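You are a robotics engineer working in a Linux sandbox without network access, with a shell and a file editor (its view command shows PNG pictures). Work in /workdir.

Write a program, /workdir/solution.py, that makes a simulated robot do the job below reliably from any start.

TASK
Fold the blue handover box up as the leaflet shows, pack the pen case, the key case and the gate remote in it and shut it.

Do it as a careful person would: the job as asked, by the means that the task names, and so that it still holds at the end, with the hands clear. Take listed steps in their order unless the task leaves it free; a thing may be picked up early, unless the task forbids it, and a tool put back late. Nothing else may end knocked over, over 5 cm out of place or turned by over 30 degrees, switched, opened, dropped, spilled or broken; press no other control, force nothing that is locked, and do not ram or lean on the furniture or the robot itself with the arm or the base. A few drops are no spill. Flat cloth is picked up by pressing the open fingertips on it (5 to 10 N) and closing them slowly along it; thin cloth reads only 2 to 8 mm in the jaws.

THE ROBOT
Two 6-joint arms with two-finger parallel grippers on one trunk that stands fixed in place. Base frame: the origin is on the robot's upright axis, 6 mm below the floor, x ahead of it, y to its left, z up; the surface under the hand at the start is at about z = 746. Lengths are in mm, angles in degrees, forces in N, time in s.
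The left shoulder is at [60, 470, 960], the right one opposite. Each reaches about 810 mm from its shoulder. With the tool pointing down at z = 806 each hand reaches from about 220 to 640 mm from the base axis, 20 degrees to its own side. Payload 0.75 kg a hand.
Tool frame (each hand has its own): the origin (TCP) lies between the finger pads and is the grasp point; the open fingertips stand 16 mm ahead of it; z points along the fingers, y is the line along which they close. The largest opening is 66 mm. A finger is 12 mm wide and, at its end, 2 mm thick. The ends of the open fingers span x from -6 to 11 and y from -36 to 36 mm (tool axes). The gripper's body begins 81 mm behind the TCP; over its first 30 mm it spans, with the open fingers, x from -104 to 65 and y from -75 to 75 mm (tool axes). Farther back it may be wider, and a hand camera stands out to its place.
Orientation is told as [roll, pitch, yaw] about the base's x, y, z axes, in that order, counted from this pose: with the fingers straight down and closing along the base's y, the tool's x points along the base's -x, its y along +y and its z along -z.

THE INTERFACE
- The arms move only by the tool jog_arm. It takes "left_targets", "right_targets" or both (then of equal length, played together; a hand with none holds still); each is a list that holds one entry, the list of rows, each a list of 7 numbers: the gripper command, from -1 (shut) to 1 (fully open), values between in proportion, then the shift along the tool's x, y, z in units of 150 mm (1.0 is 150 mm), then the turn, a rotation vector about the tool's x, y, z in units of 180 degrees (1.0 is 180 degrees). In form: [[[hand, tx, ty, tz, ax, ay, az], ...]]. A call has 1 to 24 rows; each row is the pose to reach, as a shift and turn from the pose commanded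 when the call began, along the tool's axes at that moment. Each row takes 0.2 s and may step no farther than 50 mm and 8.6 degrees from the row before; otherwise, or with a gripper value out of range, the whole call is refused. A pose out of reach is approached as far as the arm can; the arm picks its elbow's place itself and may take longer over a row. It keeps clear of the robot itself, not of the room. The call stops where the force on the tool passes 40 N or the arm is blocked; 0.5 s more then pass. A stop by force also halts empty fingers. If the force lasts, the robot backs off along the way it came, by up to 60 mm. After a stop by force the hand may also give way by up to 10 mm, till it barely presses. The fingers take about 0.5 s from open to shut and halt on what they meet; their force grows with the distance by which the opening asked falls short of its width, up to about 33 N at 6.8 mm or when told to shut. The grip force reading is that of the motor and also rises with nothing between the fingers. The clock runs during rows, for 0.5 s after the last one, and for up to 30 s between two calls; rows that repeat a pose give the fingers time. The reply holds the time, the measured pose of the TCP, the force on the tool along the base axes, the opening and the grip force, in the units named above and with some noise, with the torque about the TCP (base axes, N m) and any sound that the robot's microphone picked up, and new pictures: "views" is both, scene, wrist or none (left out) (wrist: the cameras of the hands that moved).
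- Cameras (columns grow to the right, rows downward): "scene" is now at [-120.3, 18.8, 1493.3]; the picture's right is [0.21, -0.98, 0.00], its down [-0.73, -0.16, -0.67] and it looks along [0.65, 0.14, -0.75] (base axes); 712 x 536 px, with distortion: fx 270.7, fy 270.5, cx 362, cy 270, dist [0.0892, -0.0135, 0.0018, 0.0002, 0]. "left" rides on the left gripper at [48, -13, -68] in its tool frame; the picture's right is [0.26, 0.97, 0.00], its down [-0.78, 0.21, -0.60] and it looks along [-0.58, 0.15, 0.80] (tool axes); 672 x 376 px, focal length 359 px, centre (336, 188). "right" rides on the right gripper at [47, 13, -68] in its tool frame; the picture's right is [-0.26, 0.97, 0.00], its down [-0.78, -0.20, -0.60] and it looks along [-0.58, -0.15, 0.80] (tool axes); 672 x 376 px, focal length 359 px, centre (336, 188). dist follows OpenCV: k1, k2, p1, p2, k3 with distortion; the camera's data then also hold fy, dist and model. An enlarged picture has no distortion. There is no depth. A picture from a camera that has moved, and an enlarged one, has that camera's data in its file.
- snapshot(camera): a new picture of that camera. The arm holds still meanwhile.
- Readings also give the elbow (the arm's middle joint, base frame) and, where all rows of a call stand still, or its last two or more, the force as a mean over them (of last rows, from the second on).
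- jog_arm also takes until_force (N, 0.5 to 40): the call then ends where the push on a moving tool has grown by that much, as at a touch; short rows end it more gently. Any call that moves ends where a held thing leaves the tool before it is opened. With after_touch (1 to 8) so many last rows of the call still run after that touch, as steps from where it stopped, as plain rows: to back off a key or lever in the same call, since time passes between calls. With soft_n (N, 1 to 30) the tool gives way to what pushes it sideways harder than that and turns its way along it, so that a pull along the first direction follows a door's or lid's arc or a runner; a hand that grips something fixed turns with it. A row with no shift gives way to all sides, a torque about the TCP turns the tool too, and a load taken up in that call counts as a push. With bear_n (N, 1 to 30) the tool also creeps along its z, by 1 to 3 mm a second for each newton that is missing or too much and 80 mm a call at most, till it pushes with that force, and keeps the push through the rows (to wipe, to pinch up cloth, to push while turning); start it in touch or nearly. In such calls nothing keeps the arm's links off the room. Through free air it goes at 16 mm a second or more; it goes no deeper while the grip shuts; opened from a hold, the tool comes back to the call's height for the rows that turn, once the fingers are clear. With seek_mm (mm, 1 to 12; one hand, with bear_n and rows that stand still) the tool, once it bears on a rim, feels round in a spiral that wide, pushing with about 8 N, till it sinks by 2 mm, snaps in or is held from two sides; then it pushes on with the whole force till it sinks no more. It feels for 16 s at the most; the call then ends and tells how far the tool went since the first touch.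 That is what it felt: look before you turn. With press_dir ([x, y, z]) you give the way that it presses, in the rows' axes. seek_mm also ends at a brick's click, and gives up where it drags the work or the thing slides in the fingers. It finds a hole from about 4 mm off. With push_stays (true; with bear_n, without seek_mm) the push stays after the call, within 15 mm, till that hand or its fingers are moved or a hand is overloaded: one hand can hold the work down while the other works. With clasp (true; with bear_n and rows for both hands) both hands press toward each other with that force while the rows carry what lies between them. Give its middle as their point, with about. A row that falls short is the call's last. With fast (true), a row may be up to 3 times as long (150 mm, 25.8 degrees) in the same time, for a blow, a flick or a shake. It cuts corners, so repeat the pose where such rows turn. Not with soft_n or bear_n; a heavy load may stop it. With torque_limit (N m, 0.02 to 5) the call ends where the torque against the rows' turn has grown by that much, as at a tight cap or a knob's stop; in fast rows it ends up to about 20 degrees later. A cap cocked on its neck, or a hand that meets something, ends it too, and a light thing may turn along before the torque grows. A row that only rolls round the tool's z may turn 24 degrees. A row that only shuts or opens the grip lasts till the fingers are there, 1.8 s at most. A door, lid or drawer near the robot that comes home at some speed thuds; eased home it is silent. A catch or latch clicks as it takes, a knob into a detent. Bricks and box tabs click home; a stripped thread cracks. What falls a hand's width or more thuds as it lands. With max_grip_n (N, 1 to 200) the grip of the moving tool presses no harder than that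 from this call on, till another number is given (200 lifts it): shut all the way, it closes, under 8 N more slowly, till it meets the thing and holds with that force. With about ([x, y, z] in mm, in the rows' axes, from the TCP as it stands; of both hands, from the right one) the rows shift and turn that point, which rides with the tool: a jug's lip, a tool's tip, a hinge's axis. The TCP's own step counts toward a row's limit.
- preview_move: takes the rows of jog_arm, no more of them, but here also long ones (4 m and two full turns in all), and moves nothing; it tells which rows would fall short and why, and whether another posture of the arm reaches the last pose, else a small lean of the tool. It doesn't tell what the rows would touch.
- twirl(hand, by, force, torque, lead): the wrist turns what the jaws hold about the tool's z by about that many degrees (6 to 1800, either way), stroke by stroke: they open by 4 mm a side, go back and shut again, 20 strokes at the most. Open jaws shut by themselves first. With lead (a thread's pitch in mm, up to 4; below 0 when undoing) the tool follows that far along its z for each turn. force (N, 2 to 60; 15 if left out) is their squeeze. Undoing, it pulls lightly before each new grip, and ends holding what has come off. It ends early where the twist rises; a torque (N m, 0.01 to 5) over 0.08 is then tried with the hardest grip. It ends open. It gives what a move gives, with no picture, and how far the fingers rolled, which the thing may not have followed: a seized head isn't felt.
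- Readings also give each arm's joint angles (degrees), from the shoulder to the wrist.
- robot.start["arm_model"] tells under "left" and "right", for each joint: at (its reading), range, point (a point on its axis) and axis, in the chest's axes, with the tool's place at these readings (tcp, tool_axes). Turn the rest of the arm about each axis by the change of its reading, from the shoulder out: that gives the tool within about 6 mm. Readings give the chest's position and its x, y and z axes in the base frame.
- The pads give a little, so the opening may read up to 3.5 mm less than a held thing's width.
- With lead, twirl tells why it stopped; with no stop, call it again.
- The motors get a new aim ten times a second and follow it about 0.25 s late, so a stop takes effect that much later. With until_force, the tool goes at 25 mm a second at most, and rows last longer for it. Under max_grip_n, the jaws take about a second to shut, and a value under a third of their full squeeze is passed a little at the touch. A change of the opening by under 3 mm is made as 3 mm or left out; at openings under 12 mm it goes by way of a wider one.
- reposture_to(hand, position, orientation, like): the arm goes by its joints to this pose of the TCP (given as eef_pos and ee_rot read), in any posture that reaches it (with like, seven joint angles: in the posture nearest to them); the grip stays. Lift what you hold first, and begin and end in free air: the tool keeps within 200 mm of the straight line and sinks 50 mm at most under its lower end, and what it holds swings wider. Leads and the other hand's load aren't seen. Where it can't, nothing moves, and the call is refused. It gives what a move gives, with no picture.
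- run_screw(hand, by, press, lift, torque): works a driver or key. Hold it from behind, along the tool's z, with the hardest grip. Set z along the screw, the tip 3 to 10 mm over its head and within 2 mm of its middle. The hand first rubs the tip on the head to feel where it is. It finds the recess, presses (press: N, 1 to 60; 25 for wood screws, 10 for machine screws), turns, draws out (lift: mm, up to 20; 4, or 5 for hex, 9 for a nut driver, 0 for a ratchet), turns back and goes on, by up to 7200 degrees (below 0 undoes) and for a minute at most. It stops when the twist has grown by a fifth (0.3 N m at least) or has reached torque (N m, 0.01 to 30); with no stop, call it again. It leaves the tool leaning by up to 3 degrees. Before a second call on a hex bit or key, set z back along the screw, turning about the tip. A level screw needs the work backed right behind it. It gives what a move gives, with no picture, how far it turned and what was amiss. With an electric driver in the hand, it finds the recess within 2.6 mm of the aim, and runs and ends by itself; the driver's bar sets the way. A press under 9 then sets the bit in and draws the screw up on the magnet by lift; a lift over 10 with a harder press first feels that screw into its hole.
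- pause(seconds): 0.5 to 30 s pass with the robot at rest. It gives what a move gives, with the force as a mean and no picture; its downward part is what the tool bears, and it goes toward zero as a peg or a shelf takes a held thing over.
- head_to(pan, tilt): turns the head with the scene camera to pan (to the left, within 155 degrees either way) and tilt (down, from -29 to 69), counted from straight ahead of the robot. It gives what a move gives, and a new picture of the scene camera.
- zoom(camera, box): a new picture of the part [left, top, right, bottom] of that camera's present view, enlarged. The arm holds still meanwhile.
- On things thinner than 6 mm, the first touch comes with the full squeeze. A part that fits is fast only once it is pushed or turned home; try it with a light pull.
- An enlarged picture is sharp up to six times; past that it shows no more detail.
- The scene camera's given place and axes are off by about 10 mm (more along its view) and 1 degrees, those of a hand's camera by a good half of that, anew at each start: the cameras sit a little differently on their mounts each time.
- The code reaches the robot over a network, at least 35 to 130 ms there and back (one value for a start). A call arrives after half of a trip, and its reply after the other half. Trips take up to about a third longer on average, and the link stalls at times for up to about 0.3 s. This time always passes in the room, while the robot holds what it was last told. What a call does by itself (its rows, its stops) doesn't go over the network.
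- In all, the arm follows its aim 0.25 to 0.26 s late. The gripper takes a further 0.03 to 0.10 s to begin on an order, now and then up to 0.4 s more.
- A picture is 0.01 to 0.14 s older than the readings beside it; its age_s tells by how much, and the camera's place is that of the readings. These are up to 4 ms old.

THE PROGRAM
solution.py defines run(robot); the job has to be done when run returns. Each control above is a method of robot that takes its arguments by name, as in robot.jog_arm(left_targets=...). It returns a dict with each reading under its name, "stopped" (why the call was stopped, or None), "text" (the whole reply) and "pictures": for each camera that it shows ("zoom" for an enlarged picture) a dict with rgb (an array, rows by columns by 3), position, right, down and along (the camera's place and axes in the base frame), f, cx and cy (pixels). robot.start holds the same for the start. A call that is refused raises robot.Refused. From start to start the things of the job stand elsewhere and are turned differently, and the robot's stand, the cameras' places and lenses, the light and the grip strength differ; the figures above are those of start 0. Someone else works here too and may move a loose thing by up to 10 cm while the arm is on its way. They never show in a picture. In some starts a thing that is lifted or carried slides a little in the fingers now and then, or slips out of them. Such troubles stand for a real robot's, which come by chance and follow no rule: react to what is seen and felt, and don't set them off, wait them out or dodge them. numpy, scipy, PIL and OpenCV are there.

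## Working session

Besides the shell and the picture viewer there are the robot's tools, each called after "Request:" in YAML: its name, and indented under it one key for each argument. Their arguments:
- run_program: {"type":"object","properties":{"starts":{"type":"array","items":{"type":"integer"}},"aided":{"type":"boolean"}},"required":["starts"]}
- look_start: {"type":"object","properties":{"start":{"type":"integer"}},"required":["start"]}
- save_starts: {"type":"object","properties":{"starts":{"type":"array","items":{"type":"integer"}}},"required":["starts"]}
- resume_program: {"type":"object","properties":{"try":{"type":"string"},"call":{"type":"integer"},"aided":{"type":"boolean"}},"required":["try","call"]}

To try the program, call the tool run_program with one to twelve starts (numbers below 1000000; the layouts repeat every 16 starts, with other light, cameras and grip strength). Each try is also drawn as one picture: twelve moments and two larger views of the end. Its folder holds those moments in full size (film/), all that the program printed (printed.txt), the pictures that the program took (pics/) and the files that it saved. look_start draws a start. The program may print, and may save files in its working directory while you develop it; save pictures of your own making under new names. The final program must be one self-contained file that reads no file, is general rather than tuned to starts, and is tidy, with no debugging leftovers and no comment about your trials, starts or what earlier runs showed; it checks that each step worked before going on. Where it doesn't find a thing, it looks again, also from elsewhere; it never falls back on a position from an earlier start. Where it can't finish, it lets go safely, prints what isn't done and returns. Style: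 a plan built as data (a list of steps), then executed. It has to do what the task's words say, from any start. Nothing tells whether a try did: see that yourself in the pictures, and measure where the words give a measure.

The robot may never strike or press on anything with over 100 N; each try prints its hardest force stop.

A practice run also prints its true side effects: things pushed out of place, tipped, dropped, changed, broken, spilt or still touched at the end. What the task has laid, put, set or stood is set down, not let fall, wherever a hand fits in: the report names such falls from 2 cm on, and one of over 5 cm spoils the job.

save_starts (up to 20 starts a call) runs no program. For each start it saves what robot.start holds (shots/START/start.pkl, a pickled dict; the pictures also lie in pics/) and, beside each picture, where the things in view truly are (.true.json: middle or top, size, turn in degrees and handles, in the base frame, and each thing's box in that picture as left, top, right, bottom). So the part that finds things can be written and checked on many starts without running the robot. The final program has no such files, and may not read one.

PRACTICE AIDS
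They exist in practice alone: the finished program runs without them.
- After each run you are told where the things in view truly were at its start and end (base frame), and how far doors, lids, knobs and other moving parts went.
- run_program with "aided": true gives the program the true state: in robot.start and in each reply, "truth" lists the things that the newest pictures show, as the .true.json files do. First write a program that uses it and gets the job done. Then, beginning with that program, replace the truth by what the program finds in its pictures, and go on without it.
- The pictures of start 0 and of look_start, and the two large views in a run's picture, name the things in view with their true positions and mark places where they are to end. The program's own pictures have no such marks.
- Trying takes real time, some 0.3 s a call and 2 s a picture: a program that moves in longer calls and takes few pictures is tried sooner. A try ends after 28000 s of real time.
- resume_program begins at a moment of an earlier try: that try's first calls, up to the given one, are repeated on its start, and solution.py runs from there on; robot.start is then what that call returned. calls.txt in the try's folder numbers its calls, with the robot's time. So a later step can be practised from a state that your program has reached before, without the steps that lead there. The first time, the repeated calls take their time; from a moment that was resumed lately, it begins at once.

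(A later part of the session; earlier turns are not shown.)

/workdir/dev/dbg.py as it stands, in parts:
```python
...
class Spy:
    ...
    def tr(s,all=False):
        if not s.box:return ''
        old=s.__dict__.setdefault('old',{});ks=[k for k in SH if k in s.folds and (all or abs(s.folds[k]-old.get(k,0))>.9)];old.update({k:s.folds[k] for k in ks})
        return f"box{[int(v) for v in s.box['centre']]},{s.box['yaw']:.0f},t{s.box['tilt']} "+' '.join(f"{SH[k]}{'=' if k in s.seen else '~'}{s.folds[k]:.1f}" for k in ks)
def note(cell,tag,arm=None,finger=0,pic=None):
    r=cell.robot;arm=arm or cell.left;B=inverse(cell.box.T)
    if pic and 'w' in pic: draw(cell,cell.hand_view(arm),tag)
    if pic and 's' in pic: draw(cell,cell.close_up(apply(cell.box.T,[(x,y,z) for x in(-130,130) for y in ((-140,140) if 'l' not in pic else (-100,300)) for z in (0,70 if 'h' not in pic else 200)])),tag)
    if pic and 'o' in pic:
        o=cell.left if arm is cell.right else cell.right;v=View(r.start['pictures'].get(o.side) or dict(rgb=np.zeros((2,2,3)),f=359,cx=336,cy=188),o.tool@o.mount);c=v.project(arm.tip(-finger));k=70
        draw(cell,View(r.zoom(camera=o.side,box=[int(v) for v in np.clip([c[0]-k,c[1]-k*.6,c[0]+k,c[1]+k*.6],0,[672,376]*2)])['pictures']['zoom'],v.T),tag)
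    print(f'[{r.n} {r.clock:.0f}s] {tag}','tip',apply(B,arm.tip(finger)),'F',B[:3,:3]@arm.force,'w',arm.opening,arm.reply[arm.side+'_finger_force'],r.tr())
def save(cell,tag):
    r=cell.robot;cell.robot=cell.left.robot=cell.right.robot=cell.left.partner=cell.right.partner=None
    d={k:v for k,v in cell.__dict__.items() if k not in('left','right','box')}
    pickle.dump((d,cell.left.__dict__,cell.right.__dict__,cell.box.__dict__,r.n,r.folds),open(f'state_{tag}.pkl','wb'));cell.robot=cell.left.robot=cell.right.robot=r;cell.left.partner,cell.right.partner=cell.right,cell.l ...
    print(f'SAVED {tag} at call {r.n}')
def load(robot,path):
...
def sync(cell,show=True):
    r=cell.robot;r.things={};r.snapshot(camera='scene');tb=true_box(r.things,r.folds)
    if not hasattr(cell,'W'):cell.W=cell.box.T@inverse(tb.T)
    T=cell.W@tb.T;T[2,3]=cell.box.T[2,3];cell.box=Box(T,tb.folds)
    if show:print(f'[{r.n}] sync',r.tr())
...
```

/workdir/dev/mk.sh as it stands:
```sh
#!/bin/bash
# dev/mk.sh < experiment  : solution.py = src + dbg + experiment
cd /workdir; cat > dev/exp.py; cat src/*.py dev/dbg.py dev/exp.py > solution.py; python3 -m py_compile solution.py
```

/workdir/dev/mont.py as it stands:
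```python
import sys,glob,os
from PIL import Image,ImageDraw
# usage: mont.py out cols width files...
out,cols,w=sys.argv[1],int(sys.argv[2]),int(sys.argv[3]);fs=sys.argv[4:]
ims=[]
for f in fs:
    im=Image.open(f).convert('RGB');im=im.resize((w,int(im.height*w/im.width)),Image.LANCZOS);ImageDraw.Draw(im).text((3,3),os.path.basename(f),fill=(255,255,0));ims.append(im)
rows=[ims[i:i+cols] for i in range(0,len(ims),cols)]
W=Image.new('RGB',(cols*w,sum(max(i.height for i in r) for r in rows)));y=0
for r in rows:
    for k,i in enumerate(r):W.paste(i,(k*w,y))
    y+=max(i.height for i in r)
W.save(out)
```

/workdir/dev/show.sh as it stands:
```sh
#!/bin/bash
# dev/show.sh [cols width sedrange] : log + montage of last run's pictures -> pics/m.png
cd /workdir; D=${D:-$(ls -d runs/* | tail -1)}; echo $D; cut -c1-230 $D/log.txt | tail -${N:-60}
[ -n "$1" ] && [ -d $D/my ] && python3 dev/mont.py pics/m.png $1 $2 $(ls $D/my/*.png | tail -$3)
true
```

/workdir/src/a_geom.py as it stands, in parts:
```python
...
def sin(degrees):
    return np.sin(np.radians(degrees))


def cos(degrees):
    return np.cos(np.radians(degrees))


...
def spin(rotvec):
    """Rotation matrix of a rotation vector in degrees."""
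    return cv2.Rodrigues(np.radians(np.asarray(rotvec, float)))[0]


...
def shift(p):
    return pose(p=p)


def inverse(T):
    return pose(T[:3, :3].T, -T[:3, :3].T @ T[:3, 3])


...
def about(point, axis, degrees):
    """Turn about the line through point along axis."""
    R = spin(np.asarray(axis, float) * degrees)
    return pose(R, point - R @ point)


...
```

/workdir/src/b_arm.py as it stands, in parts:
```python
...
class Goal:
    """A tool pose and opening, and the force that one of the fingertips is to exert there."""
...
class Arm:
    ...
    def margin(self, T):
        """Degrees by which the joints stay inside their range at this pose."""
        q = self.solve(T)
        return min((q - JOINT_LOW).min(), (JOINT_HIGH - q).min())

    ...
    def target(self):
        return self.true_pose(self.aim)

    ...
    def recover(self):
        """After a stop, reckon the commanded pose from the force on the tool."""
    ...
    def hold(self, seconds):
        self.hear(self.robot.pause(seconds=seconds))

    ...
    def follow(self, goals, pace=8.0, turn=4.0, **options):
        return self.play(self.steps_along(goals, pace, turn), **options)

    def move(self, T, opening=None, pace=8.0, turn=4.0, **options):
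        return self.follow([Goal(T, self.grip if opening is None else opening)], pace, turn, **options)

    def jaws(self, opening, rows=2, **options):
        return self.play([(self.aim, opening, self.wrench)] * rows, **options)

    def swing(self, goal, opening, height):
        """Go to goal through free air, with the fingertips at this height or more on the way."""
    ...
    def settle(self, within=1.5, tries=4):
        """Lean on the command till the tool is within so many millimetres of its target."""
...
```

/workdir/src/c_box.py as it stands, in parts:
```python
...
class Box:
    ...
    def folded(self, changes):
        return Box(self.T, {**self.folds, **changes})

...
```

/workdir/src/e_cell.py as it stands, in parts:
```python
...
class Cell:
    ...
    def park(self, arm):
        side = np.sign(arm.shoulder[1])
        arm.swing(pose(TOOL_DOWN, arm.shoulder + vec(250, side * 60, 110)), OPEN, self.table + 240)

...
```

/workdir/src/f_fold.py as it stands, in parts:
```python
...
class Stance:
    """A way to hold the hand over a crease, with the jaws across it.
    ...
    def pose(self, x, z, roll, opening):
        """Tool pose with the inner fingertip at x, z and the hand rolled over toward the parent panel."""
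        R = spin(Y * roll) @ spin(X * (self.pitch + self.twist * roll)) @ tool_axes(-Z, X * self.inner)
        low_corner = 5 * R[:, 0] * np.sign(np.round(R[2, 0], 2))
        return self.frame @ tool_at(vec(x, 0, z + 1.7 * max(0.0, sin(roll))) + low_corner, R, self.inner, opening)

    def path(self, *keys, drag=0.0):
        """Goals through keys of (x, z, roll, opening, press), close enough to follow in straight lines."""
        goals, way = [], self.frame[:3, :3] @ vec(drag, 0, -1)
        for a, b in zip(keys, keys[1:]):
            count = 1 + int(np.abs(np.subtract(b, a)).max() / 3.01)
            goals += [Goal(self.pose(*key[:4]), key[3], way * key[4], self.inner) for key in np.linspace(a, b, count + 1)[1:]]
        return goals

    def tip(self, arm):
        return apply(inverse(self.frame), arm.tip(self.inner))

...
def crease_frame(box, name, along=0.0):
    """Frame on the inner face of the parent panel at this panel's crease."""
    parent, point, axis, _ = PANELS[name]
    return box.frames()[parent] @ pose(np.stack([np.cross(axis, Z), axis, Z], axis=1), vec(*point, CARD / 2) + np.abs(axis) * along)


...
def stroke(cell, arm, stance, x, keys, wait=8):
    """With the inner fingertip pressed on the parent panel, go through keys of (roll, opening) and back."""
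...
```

```bash
cd /workdir && dev/show.sh 4 400 8
```

```text
runs/072_start0
[ -9.6  29.2  -7.8  16.2 -10.7  26.   -4.2   4.  -10.4  19.2]
[684 1818s] lifted tip [ -4.  -76.5  35.2] F [ 2.8 10.3 -4.2] w 8.2 32.9 box[416, 105, 766],-3,t2 lid=-1.8
[685 1821s] under tip [ -0.5 258.1  13.7] F [ 3.9  1.2 -4.5] w 64.4 0.0 box[417, 105, 766],-3,t2 B=2.3
[686 1823s] lowered tip [ -7.6 -80.   19.3] F [-3.4 -8.3 14.3] w 8.2 33.7 box[414, 100, 748],-3,t0 B=8.5
[687 1827s] arc2 tip [ -0.1 218.5 113.6] F [ 0.8  0.4 -4.5] w 64.4 0.3 box[414, 100, 748],-3,t0 lid=3.2
[688 1830s] arc5 tip [  0.4 143.1 167.4] F [ 0.4  1.5 -2.4] w 64.4 0.2 box[414, 101, 748],-4,t0 LB=87.6 B=62.3 lid=7.5
[690 1833s] arc8 tip [  1.2  85.5 179.3] F [-4.6  2.5  0.8] w 64.4 0.0 box[414, 101, 748],-4,t0 LB=88.9 B=80.6 lid=8.4
SAVED y at call 690
[691 1836s] lid10 tip [  1.5  59.6 179.2] F [-3.4  2.4  0.1] w 64.4 0.6 box[414, 101, 749],-4,t0 B=88.9
[692 1838s] lid20 tip [  2.6  38.4 174.2] F [-3.6  3.5  0.6] w 64.4 0.1 box[414, 101, 749],-4,t0 LB=90.0 B=90.5 lid=15.8
[694 1840s] lid30 tip [  2.6  17.  164.1] F [-4.2  3.6  0.5] w 64.4 0.6 box[414, 101, 749],-4,t1 lid=26.6
SAVED z at call 694
[700 1856s] gone tip [  1.7  14.8 164.7] F [-4.2  2.6  2.2] w 64.4 0.4 box[382, 23, 748],-8,t0 LB=88.4 RB=88.4 T=89.3 B=73.2 lid=14.1 flap=101.4 LW=81.6
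[701 1858s] lid40 tip [  1.9  -2.4 151.8] F [-3.8  2.8  0.8] w 64.4 0.6 box[373, 14, 749],-2,t0 B=76.2
[702 1860s] lid50 tip [  2.6 -17.9 137.1] F [-3.6  3.   1.5] w 64.4 0.3 box[371, 13, 748],-1,t0 B=82.8 flap=107.9
[704 1862s] lid60 tip [  3.  -31.3 120.4] F [-5.4  4.8  4.5] w 65.0 2.8 box[372, 12, 748],-1,t0 LB=90.0 RB=90.0 B=90.5 flap=128.0
[705 1864s] lid70 tip [ 10.4 -41.7 119.5] F [-8.3  9.4 20.4] w 66.0 5.3 box[380, -1, 748],1,t0 lid=13.0
[707 1866s] lid80 tip [ 17.8 -51.5 119.3] F [-10.8  14.2  35.1] w 66.0 6.4 box[387, -13, 748],1,t0 LB=92.8 RB=92.8 lid=11.0 flap=132.2
  TXT 708 stopped in row 2 (left hand): the force on the tool passed its limit at 40 N (the readings are from after the stop); the commanded pose is now the measured one
[709 1867s] lid90 tip [ 18.8 -52.5 120.4] F [-0.4  1.5  3.9] w 65.7 6.0 box[388, -16, 748],2,t0 LB=90.1 RB=90.1 flap=128.1

[712 1878s] held tip [ 20.3 -46.  119.4] F [-2.1  2.4 14.5] w 66.0 5.5 box[388, -16, 748],1,t0 LB=89.0 RB=89.0 B=81.6 lid=20.9
SAVED z2 at call 712
[715 1886s] off tip [ 23.6 -47.9 201.2] F [ 1.5 -0.7 -3.5] w 64.4 0.2 box[388, -16, 751],2,t2 B=79.0 lid=15.5 flap=103.7
box[388, -16, 751],2,t2 L~89.3 R=89.2 LF~89.6 RF~89.5 LB=88.8 RB=88.8 F=89.4 T=89.2 I=89.9 B=79.0 lid=15.5 flap=103.7 LW=81.6 RW=90.5
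```

View /workdir/pics/m.png

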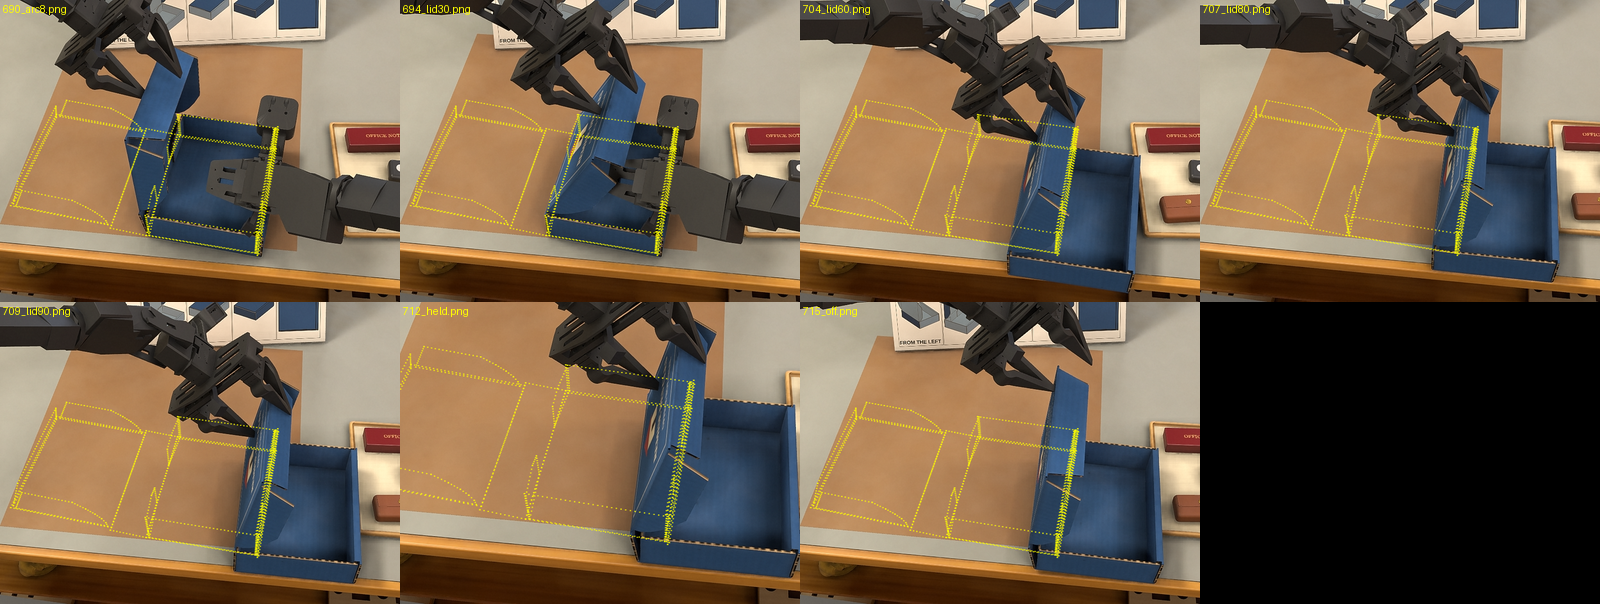

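```bash
cd /workdir && dev/mk.sh <<'E'
def pick(arm,frame,K,pitches,inners=(1,-1)):
  S=[Stance(frame,p,i) for p in pitches for i in inners]
  M=[min(arm.margin(g.T) for g in s.path(*K)[::3]) for s in S];print(np.array(M))
  return S[int(np.argmax(np.minimum(M,6)))]
def outer(xo,zo,r,w,p=0):return (xo+w*cos(r),zo-w*sin(r),r,w,p)
@experiment
def run(robot):
  cell=load(robot,'072_start0/state_y.pkl');a,b=cell.left,cell.right;robot.tr()
  b.follow([Goal(b.tool,0)]*2);b.jaws(28,3);b.move(b.target@shift(-Z*75));sync(cell)
  K=[(0,66,-30,0,0),(2,58,-30,0,0),(2,52,-30,0,0),(2,52,-30,0,12)]
  sb=pick(b,crease_frame(cell.box,'front',-10),K,(-15,-25,-35,-45),(1,))
  b.move(sb.pose(*K[0][:4]),0);b.settle(1);b.follow(sb.path(*K));note(cell,'stop',b)
  def lid(L,r=125,p=0,w=0):return outer(r*sin(L)-1.5*cos(L),50+r*cos(L)+1.5*sin(L),-45,w,p)
  sa=Stance(crease_frame(cell.box,'back',0),0,-1)
  a.follow(sa.path(lid(0,w=66),lid(10,w=66),lid(20,w=66),lid(30,w=66),lid(30,w=0)));note(cell,'30',a,-sa.inner,'sh');save(cell,'z')
  K2=[lid(L) for L in range(30,91,10)]
  for i,(k0,k1) in enumerate(zip(K2,K2[1:])):
    a.follow(sa.path(k0,k1));h=a.reply.get('heard','');note(cell,f'lid{i*10+40}',a,-sa.inner,'sh' if i>1 else None);print(h,end='')
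  a.follow([Goal(a.target,0,-Z*12)]*3);print(a.reply.get('heard',''));a.hold(8);note(cell,'held',a,-sa.inner,'s');save(cell,'z2')
  a.move(shift(Z*80+Y*40)@a.target,pace=4);a.hold(3);note(cell,'off',a,-sa.inner,'sh');print(robot.tr(1))
E
```

```text
(no output)
```

Request:
resume_program:
  try: "072_start0"
  call: 690
  aided: true

```text
start 0: the program ran to its end; ended at 1897 s after 32 calls; force stops 0; side effects: keybox roll is still touched; keybox lid is still touched; picture: runs/073_start0/film.png
truly, at the start (base frame, mm): blue handover box middle [463.0, 194.0, 748.0], turned -6.0 degrees; pen case middle [538.0, -149.0, 761.0], turned -81.0 degrees; blue handover box inside top [464.0, 196.0, 749.0], turned -6.0 degrees; key case middle [408.0, -139.0, 761.0], turned -78.0 degrees; gate remote middle [477.0, -176.0, 760.0], turned -90.0 degrees; blue handover box left front ear middle [333.0, 103.0, 748.0], turned to -0.0 degrees (shut 90.0, open 0.0); blue handover box left side middle [344.0, 207.0, 748.0], turned to 0.0 degrees (shut 90.0, open 0.0); handover goods tray middle [475.0, -156.0, 751.0], turned -83.0 degrees; blue handover box front wall middle [452.0, 90.0, 748.0], turned to -0.0 degrees (shut 90.0, open 0.0); blue handover box wall top middle [449.0, 61.0, 748.0], turned to -0.0 degrees (shut 90.0, open 0.0); blue handover box left back ear middle [356.0, 311.0, 748.0], turned to 0.0 degrees (shut 90.0, open 0.0); blue handover box inner wall middle [446.0, 33.0, 748.0], turned to -0.0 degrees (shut 90.0, open 0.0); blue handover box back wall middle [475.0, 298.0, 748.0], turned to -0.0 degrees (shut 90.0, open 0.0); blue handover box right front ear middle [571.0, 77.0, 748.0], turned to -0.0 degrees (shut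 90.0, open 0.0); blue handover box right side middle [582.0, 181.0, 748.0], turned to 0.0 degrees (shut 90.0, open 0.0); blue handover box left lid wing middle [377.0, 412.0, 748.0], turned to 0.0 degrees (shut 90.0, open 0.0)
truly, at the end (base frame, mm): blue handover box middle [395.0, 18.0, 748.0], turned -3.0 degrees; pen case middle [539.0, -151.0, 761.0], turned -81.0 degrees; key case middle [409.0, -142.0, 761.0], turned -78.0 degrees; gate remote middle [478.0, -179.0, 760.0], turned -90.0 degrees; blue handover box wall top middle [390.0, -58.0, 799.0], turned to 89.5 degrees (shut 90.0, open 0.0); blue handover box front wall middle [390.0, -61.0, 774.0], turned to 89.4 degrees (shut 90.0, open 0.0); blue handover box lid flap middle [393.0, -19.0, 874.0], turned to 102.9 degrees (shut 90.0, open 0.0); blue handover box inner wall middle [391.0, -54.0, 774.0], turned to 89.7 degrees (shut 90.0, open 0.0); blue handover box lid middle [396.0, 48.0, 846.0], turned to 59.4 degrees (shut 90.0, open 0.0); blue handover box right lid wing middle [485.0, 28.0, 833.0], turned to 90.4 degrees (shut 90.0, open 0.0); blue handover box left lid wing middle [307.0, 38.0, 833.0], turned to 90.7 degrees (shut 90.0, open 0.0); blue handover box left side middle [301.0, 24.0, 774.0], turned to 89.6 degrees (shut 90.0, open 0.0); blue handover box back wall middle [400.0, 101.0, 774.0], turned to 81.1 degrees (shut 90.0, open 0.0); blue handover box right side middle [489.0, 13.0, 774.0], turned to 89.6 degrees (shut 90.0, open 0.0); handover goods tray middle [476.0, -159.0, 751.0], turned -83.0 degrees
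truly, parts that move: blue handover box left front ear turns from 90 (shut) to 0 (open) degrees: -0 at the start, -0 to 89.6 on the way, 89.6 at the end; blue handover box left side turns from 90 (shut) to 0 (open) degrees: 0 at the start, 0 to 89.6 on the way, 89.6 at the end; blue handover box front wall turns from 90 (shut) to 0 (open) degrees: -0 at the start, -0 to 90 on the way, 89.4 at the end; blue handover box wall top turns from 90 (shut) to 0 (open) degrees: -0 at the start, -0 to 90.8 on the way, 89.5 at the end; blue handover box left back ear turns from 90 (shut) to 0 (open) degrees: 0 at the start, 0 to 90 on the way, 89.3 at the end; blue handover box inner wall turns from 90 (shut) to 0 (open) degrees: -0 at the start, -0 to 89.9 on the way, 89.7 at the end; blue handover box back wall turns from 90 (shut) to 0 (open) degrees: -0 at the start, -0 to 90.5 on the way, 81.1 at the end; blue handover box right front ear turns from 90 (shut) to 0 (open) degrees: -0 at the start, -0 to -0 on the way, -0 at the end
```

```bash
cd /workdir && dev/show.sh 4 400 8
```

```text
runs/073_start0
[694] sync box[398, 22, 760],-5,t9 LB=86.5 RB=86.6 T=89.3 B=49.6 lid=2.4
[-0.7 -5.4  3.6 -5.9]
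[700 1848s] stop tip [ -6.4 -76.1  55.4] F [-1.8 -3.4 14.2] w 0.0 25.9 box[397, 22, 759],-4,t8 
[704 1861s] 30 tip [  1.6  17.2 166.3] F [ 3.  -2.3  1.4] w 0.0 25.7 box[395, 19, 748],-3,t0 LB~90.0 RB=89.1 B=82.9 lid=39.1 flap=103.5
SAVED z at call 704
[705 1863s] lid40 tip [  1.9   1.4 148.5] F [-4.5  4.   2.1] w 0.0 26.0 box[395, 19, 748],-3,t0 RB=90.0 B=90.5
[706 1865s] lid50 tip [  2.3 -13.9 133.4] F [-5.2  3.7  1.5] w 0.0 25.4 box[395, 19, 748],-3,t0 lid=49.3
[708 1867s] lid60 tip [  2.6 -26.7 115.4] F [-3.7  3.6  2.2] w 0.0 26.1 box[395, 19, 748],-3,t0 lid=59.5
[710 1869s] lid70 tip [  2.8 -35.8  96.5] F [-3.7  5.1  1.5] w 0.0 25.6 box[395, 19, 748],-3,t0 lid=69.4
[712 1872s] lid80 tip [  2.8 -42.3  75. ] F [-3.   3.2  2.4] w 0.0 25.9 box[395, 19, 748],-3,t0 lid=79.7
[714 1874s] lid90 tip [  2.5 -44.6  54.2] F [-2.4  3.8  3.2] w 0.0 25.3 box[395, 19, 748],-3,t0 lid=89.4

[717 1884s] held tip [  0.6 -42.9  46.9] F [-0.3 -1.1 12.5] w 0.0 25.3 box[395, 19, 748],-3,t0 lid=92.7
SAVED z2 at call 717
[721 1894s] off tip [ -3.1  -4.4 128.9] F [ 5.7 -3.6 -2.3] w 0.0 25.4 box[395, 19, 748],-3,t0 RB=89.0 B=81.3 lid=59.6
box[395, 19, 748],-3,t0 L=89.6 R=89.6 LF=89.6 RF~89.5 LB~89.3 RB=89.0 F=89.5 T=89.5 I=89.7 B=81.3 lid=59.6 flap=102.9 LW=90.8 RW=90.4
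```

View /workdir/pics/m.png

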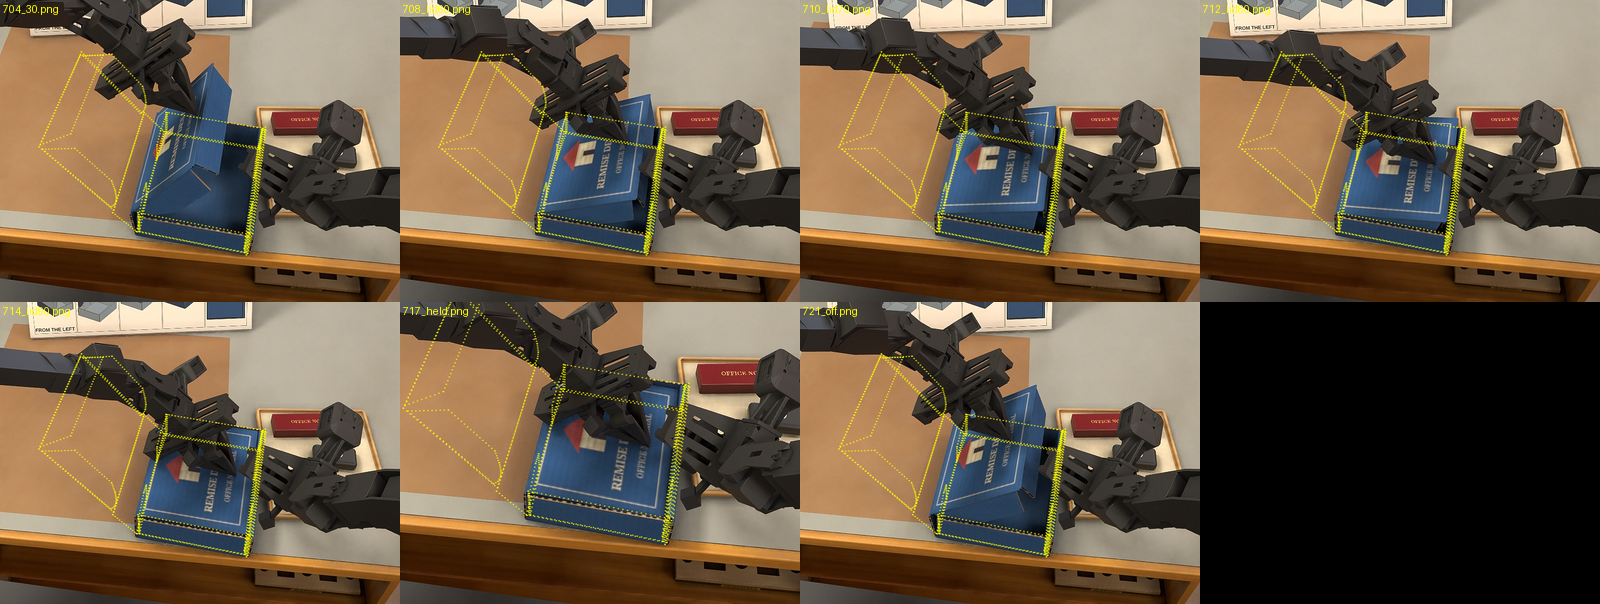

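```bash
cd /workdir; dev/mk.sh <<'E'
@experiment
def run(robot):
  cell=load(robot,'073_start0/state_z2.pkl');a,b=cell.left,cell.right;robot.tr()
  a.follow([Goal(a.target,0,-Z*22)]*3);print(a.reply.get('heard',''));note(cell,'hard',a)
  for i in range(5):a.hold(30);print(a.reply.get('heard',''),end='')
  note(cell,'held',a)
  T=a.tool
  for h in(2,5,10,20,40,80,140):
    a.move(shift(Z*h+Y*h*h/200)@T,pace=4);a.hold(1);sync(cell)
  a.hold(10);sync(cell);print(robot.tr(1))
E
```

```text
(no output)
```

Request:
resume_program:
  try: "073_start0"
  call: 717
  aided: true

```text
start 0: the program ran to its end; ended at 2080 s after 31 calls; force stops 0; side effects: keybox roll is still touched; picture: runs/074_start0/film.png
truly, at the start (base frame, mm): blue handover box middle [463.0, 194.0, 748.0], turned -6.0 degrees; pen case middle [538.0, -149.0, 761.0], turned -81.0 degrees; blue handover box inside top [464.0, 196.0, 749.0], turned -6.0 degrees; key case middle [408.0, -139.0, 761.0], turned -78.0 degrees; gate remote middle [477.0, -176.0, 760.0], turned -90.0 degrees; blue handover box left front ear middle [333.0, 103.0, 748.0], turned to -0.0 degrees (shut 90.0, open 0.0); blue handover box left side middle [344.0, 207.0, 748.0], turned to 0.0 degrees (shut 90.0, open 0.0); handover goods tray middle [475.0, -156.0, 751.0], turned -83.0 degrees; blue handover box front wall middle [452.0, 90.0, 748.0], turned to -0.0 degrees (shut 90.0, open 0.0); blue handover box wall top middle [449.0, 61.0, 748.0], turned to -0.0 degrees (shut 90.0, open 0.0); blue handover box left back ear middle [356.0, 311.0, 748.0], turned to 0.0 degrees (shut 90.0, open 0.0); blue handover box inner wall middle [446.0, 33.0, 748.0], turned to -0.0 degrees (shut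 90.0, open 0.0); blue handover box back wall middle [475.0, 298.0, 748.0], turned to -0.0 degrees (shut 90.0, open 0.0); blue handover box right front ear middle [571.0, 77.0, 748.0], turned to -0.0 degrees (shut 90.0, open 0.0); blue handover box right side middle [582.0, 181.0, 748.0], turned to 0.0 degrees (shut 90.0, open 0.0); blue handover box left lid wing middle [377.0, 412.0, 748.0], turned to 0.0 degrees (shut 90.0, open 0.0)
truly, at the end (base frame, mm): blue handover box middle [395.0, 19.0, 748.0], turned -3.0 degrees; pen case middle [539.0, -151.0, 761.0], turned -81.0 degrees; key case middle [409.0, -142.0, 761.0], turned -78.0 degrees; gate remote middle [478.0, -179.0, 760.0], turned -90.0 degrees; blue handover box wall top middle [390.0, -57.0, 799.0], turned to 89.5 degrees (shut 90.0, open 0.0); blue handover box lid flap middle [397.0, 59.0, 916.0], turned to 102.8 degrees (shut 90.0, open 0.0); blue handover box front wall middle [390.0, -61.0, 774.0], turned to 89.4 degrees (shut 90.0, open 0.0); blue handover box inner wall middle [391.0, -54.0, 774.0], turned to 89.7 degrees (shut 90.0, open 0.0); blue handover box left front ear middle [326.0, -53.0, 774.0], turned to 89.6 degrees (shut 90.0, open 0.0); blue handover box lid middle [400.0, 102.0, 859.0], turned to 57.5 degrees (shut 90.0, open 0.0); blue handover box right lid wing middle [488.0, 78.0, 855.0], turned to 90.1 degrees (shut 90.0, open 0.0); blue handover box left lid wing middle [309.0, 88.0, 855.0], turned to 90.2 degrees (shut 90.0, open 0.0); blue handover box left side middle [301.0, 24.0, 774.0], turned to 89.6 degrees (shut 90.0, open 0.0); blue handover box right side middle [489.0, 13.0, 774.0], turned to 89.6 degrees (shut 90.0, open 0.0); handover goods tray middle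 [476.0, -159.0, 751.0], turned -83.0 degrees; blue handover box back wall middle [400.0, 113.0, 769.0], turned to 52.8 degrees (shut 90.0, open 0.0)
truly, parts that move: blue handover box left front ear turns from 90 (shut) to 0 (open) degrees: -0 at the start, -0 to 89.6 on the way, 89.6 at the end; blue handover box left side turns from 90 (shut) to 0 (open) degrees: 0 at the start, 0 to 89.6 on the way, 89.6 at the end; blue handover box front wall turns from 90 (shut) to 0 (open) degrees: -0 at the start, -0 to 90 on the way, 89.4 at the end; blue handover box wall top turns from 90 (shut) to 0 (open) degrees: -0 at the start, -0 to 90.7 on the way, 89.5 at the end; blue handover box left back ear turns from 90 (shut) to 0 (open) degrees: 0 at the start, 0 to 90 on the way, 87 at the end; blue handover box inner wall turns from 90 (shut) to 0 (open) degrees: -0 at the start, -0 to 89.9 on the way, 89.7 at the end; blue handover box back wall turns from 90 (shut) to 0 (open) degrees: -0 at the start, -0 to 90.5 on the way, 52.8 at the end; blue handover box right front ear turns from 90 (shut) to 0 (open) degrees: -0 at the start, -0 to -0 on the way, -0 at the end
```

```bash
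cd /workdir && dev/show.sh; ls pics | head -80 | tr '\n' ' '
```

```text
runs/074_start0

[718 1886s] hard tip [  0.8 -42.9  46.2] F [ 2.2 -2.5 24.3] w 0.0 27.0 box[395, 19, 748],-3,t0 
[723 2039s] held tip [  0.9 -42.6  46.2] F [ 0.7 -0.9 25.3] w 0.0 27.2 box[395, 19, 748],-3,t0 
[726] sync box[395, 19, 748],-3,t0 
[729] sync box[395, 19, 748],-3,t0 
[732] sync box[395, 19, 748],-3,t0 lid=90.3
[735] sync box[395, 19, 748],-3,t0 B=87.2 lid=88.9
[738] sync box[395, 19, 748],-3,t0 B=86.3 lid=80.3
[741] sync box[395, 19, 748],-3,t0 B=82.7 lid=62.3
[745] sync box[395, 19, 748],-3,t0 LB~87.0 B=52.8 lid=57.5
[747] sync box[395, 19, 748],-3,t0 
box[395, 19, 748],-3,t0 L=89.6 R=89.6 LF=89.6 RF~89.5 LB~87.0 RB~90.0 F=89.5 T=89.5 I=89.7 B=52.8 lid=57.5 flap=102.8 LW=90.2 RW~90.1
all_scene.png blank.png leaf.png m.png maps.png maps_s.png rect.png 
```

View /workdir/pics/leaf.png

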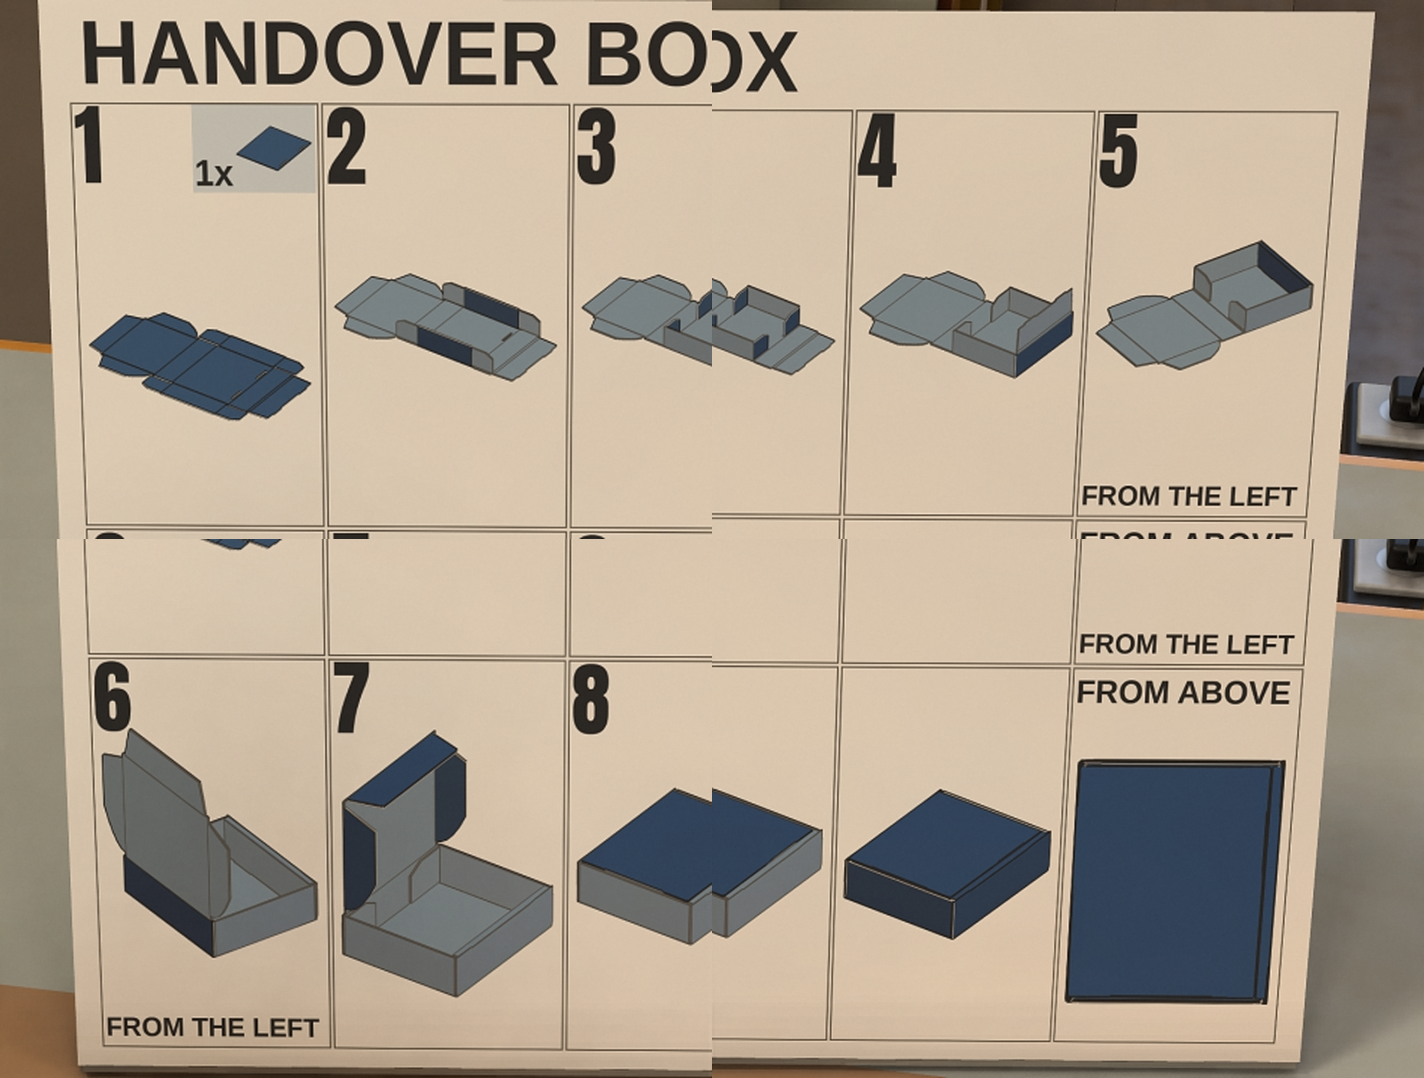

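```bash
cd /workdir; cat runs/074_start0/printed.txt | head; ls runs/074_start0; python3 -c "
import json,glob
for t in json.load(open(glob.glob('shots/0/pics/*scene*.true.json')[0])):
  if 'box' in t['name'] and ('lid' in t['name'] or t['name'].endswith(('box','inside'))):print(t)
"
```

```text
calls.txt
film
film.png
log.txt
pics
printed.txt
servo.pkl
solution.pyTraceback (most recent call last):
  File "<string>", line 4, in <module>
    if 'box' in t['name'] and ('lid' in t['name'] or t['name'].endswith(('box','inside'))):print(t)
                ~^^^^^^^^
TypeError: string indices must be integers, not 'str'
```

```bash
cd /workdir
dev/mk.sh <<'E'
def pick(arm,frame,K,pitches,inners=(1,-1)):
  S=[Stance(frame,p,i) for p in pitches for i in inners]
  M=[min(arm.margin(g.T) for g in s.path(*K)[::3]) for s in S];print(np.array(M))
  return S[int(np.argmax(np.minimum(M,6)))]
def outer(xo,zo,r,w,p=0):return (xo+w*cos(r),zo-w*sin(r),r,w,p)
@experiment
def run(robot):
  cell=load(robot,'070_start0/state_w.pkl');a,b=cell.left,cell.right;a.recover();cell.park(a);sync(cell);print(robot.tr(1));save(cell,'w')
  keys=[(0,66),(30,56),(36,28),(34,21)]
  for name in(('wing',1),('wing',-1),'flap'):
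    if name=='flap':save(cell,'w2');keys=[(0,66),(30,56),(36,28),(35,25)]
    st=pick(a,crease_frame(cell.box.folded({'back':0,'lid':0}),name,0 if name=='flap' else 212),[(46,0,*k,0) for k in keys],(0,-17,17))
    stroke(cell,a,st,46,keys);sync(cell)
  cell.park(a)
  K=[(7.5+10,62,0,28,0),(7.5+10,14,0,28,0)]
  sb=pick(b,crease_frame(cell.box,'front',-10),K,(-25,-35,-45),(1,))
  b.swing(sb.pose(*K[0][:4]),28,cell.table+90);b.settle(2);b.follow(sb.path(*K));b.jaws(0,4,max_grip_n=200)
  hold=inverse(cell.box.T)@b.target;low=pose(spin(Z*-3),(400,50,cell.box.T[2,3]))@hold
  b.follow([Goal(shift(Z*8)@b.target,0),Goal(shift(Z*8)@low,0),Goal(low,0)]);b.settle(2);sync(cell);save(cell,'x')
  def arc(F,r=180):return outer(-r*cos(F)-1.5*sin(F),max(6,r*sin(F)-1.5),-45,66)
  K=[outer(-215,6,-45,66),arc(0,183),arc(5),*[arc(F) for F in range(20,101,10)]]
  sa=pick(a,crease_frame(cell.box,'back',0),K,(0,10,-10,20,-20))
  a.swing(sa.pose(*K[0][:4]),66,cell.table+100);a.settle(2)
  b.move(shift(Z*16)@about(b.tip(),cell.box.T[:3,0],2)@low,pace=5,turn=1)
  a.follow(sa.path(*K[:3]))
  b.follow([Goal(low,0,-Z*8)],pace=4,turn=1)
  a.follow(sa.path(*K[2:])[::2]);a.hold(8);note(cell,'up',a,-sa.inner)
  a.follow(sa.path(*K[:4:-1])[::2]);a.move(a.target@shift(-Z*60));sync(cell);print(robot.tr(1));save(cell,'y')
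E
```

```text
(no output)
```

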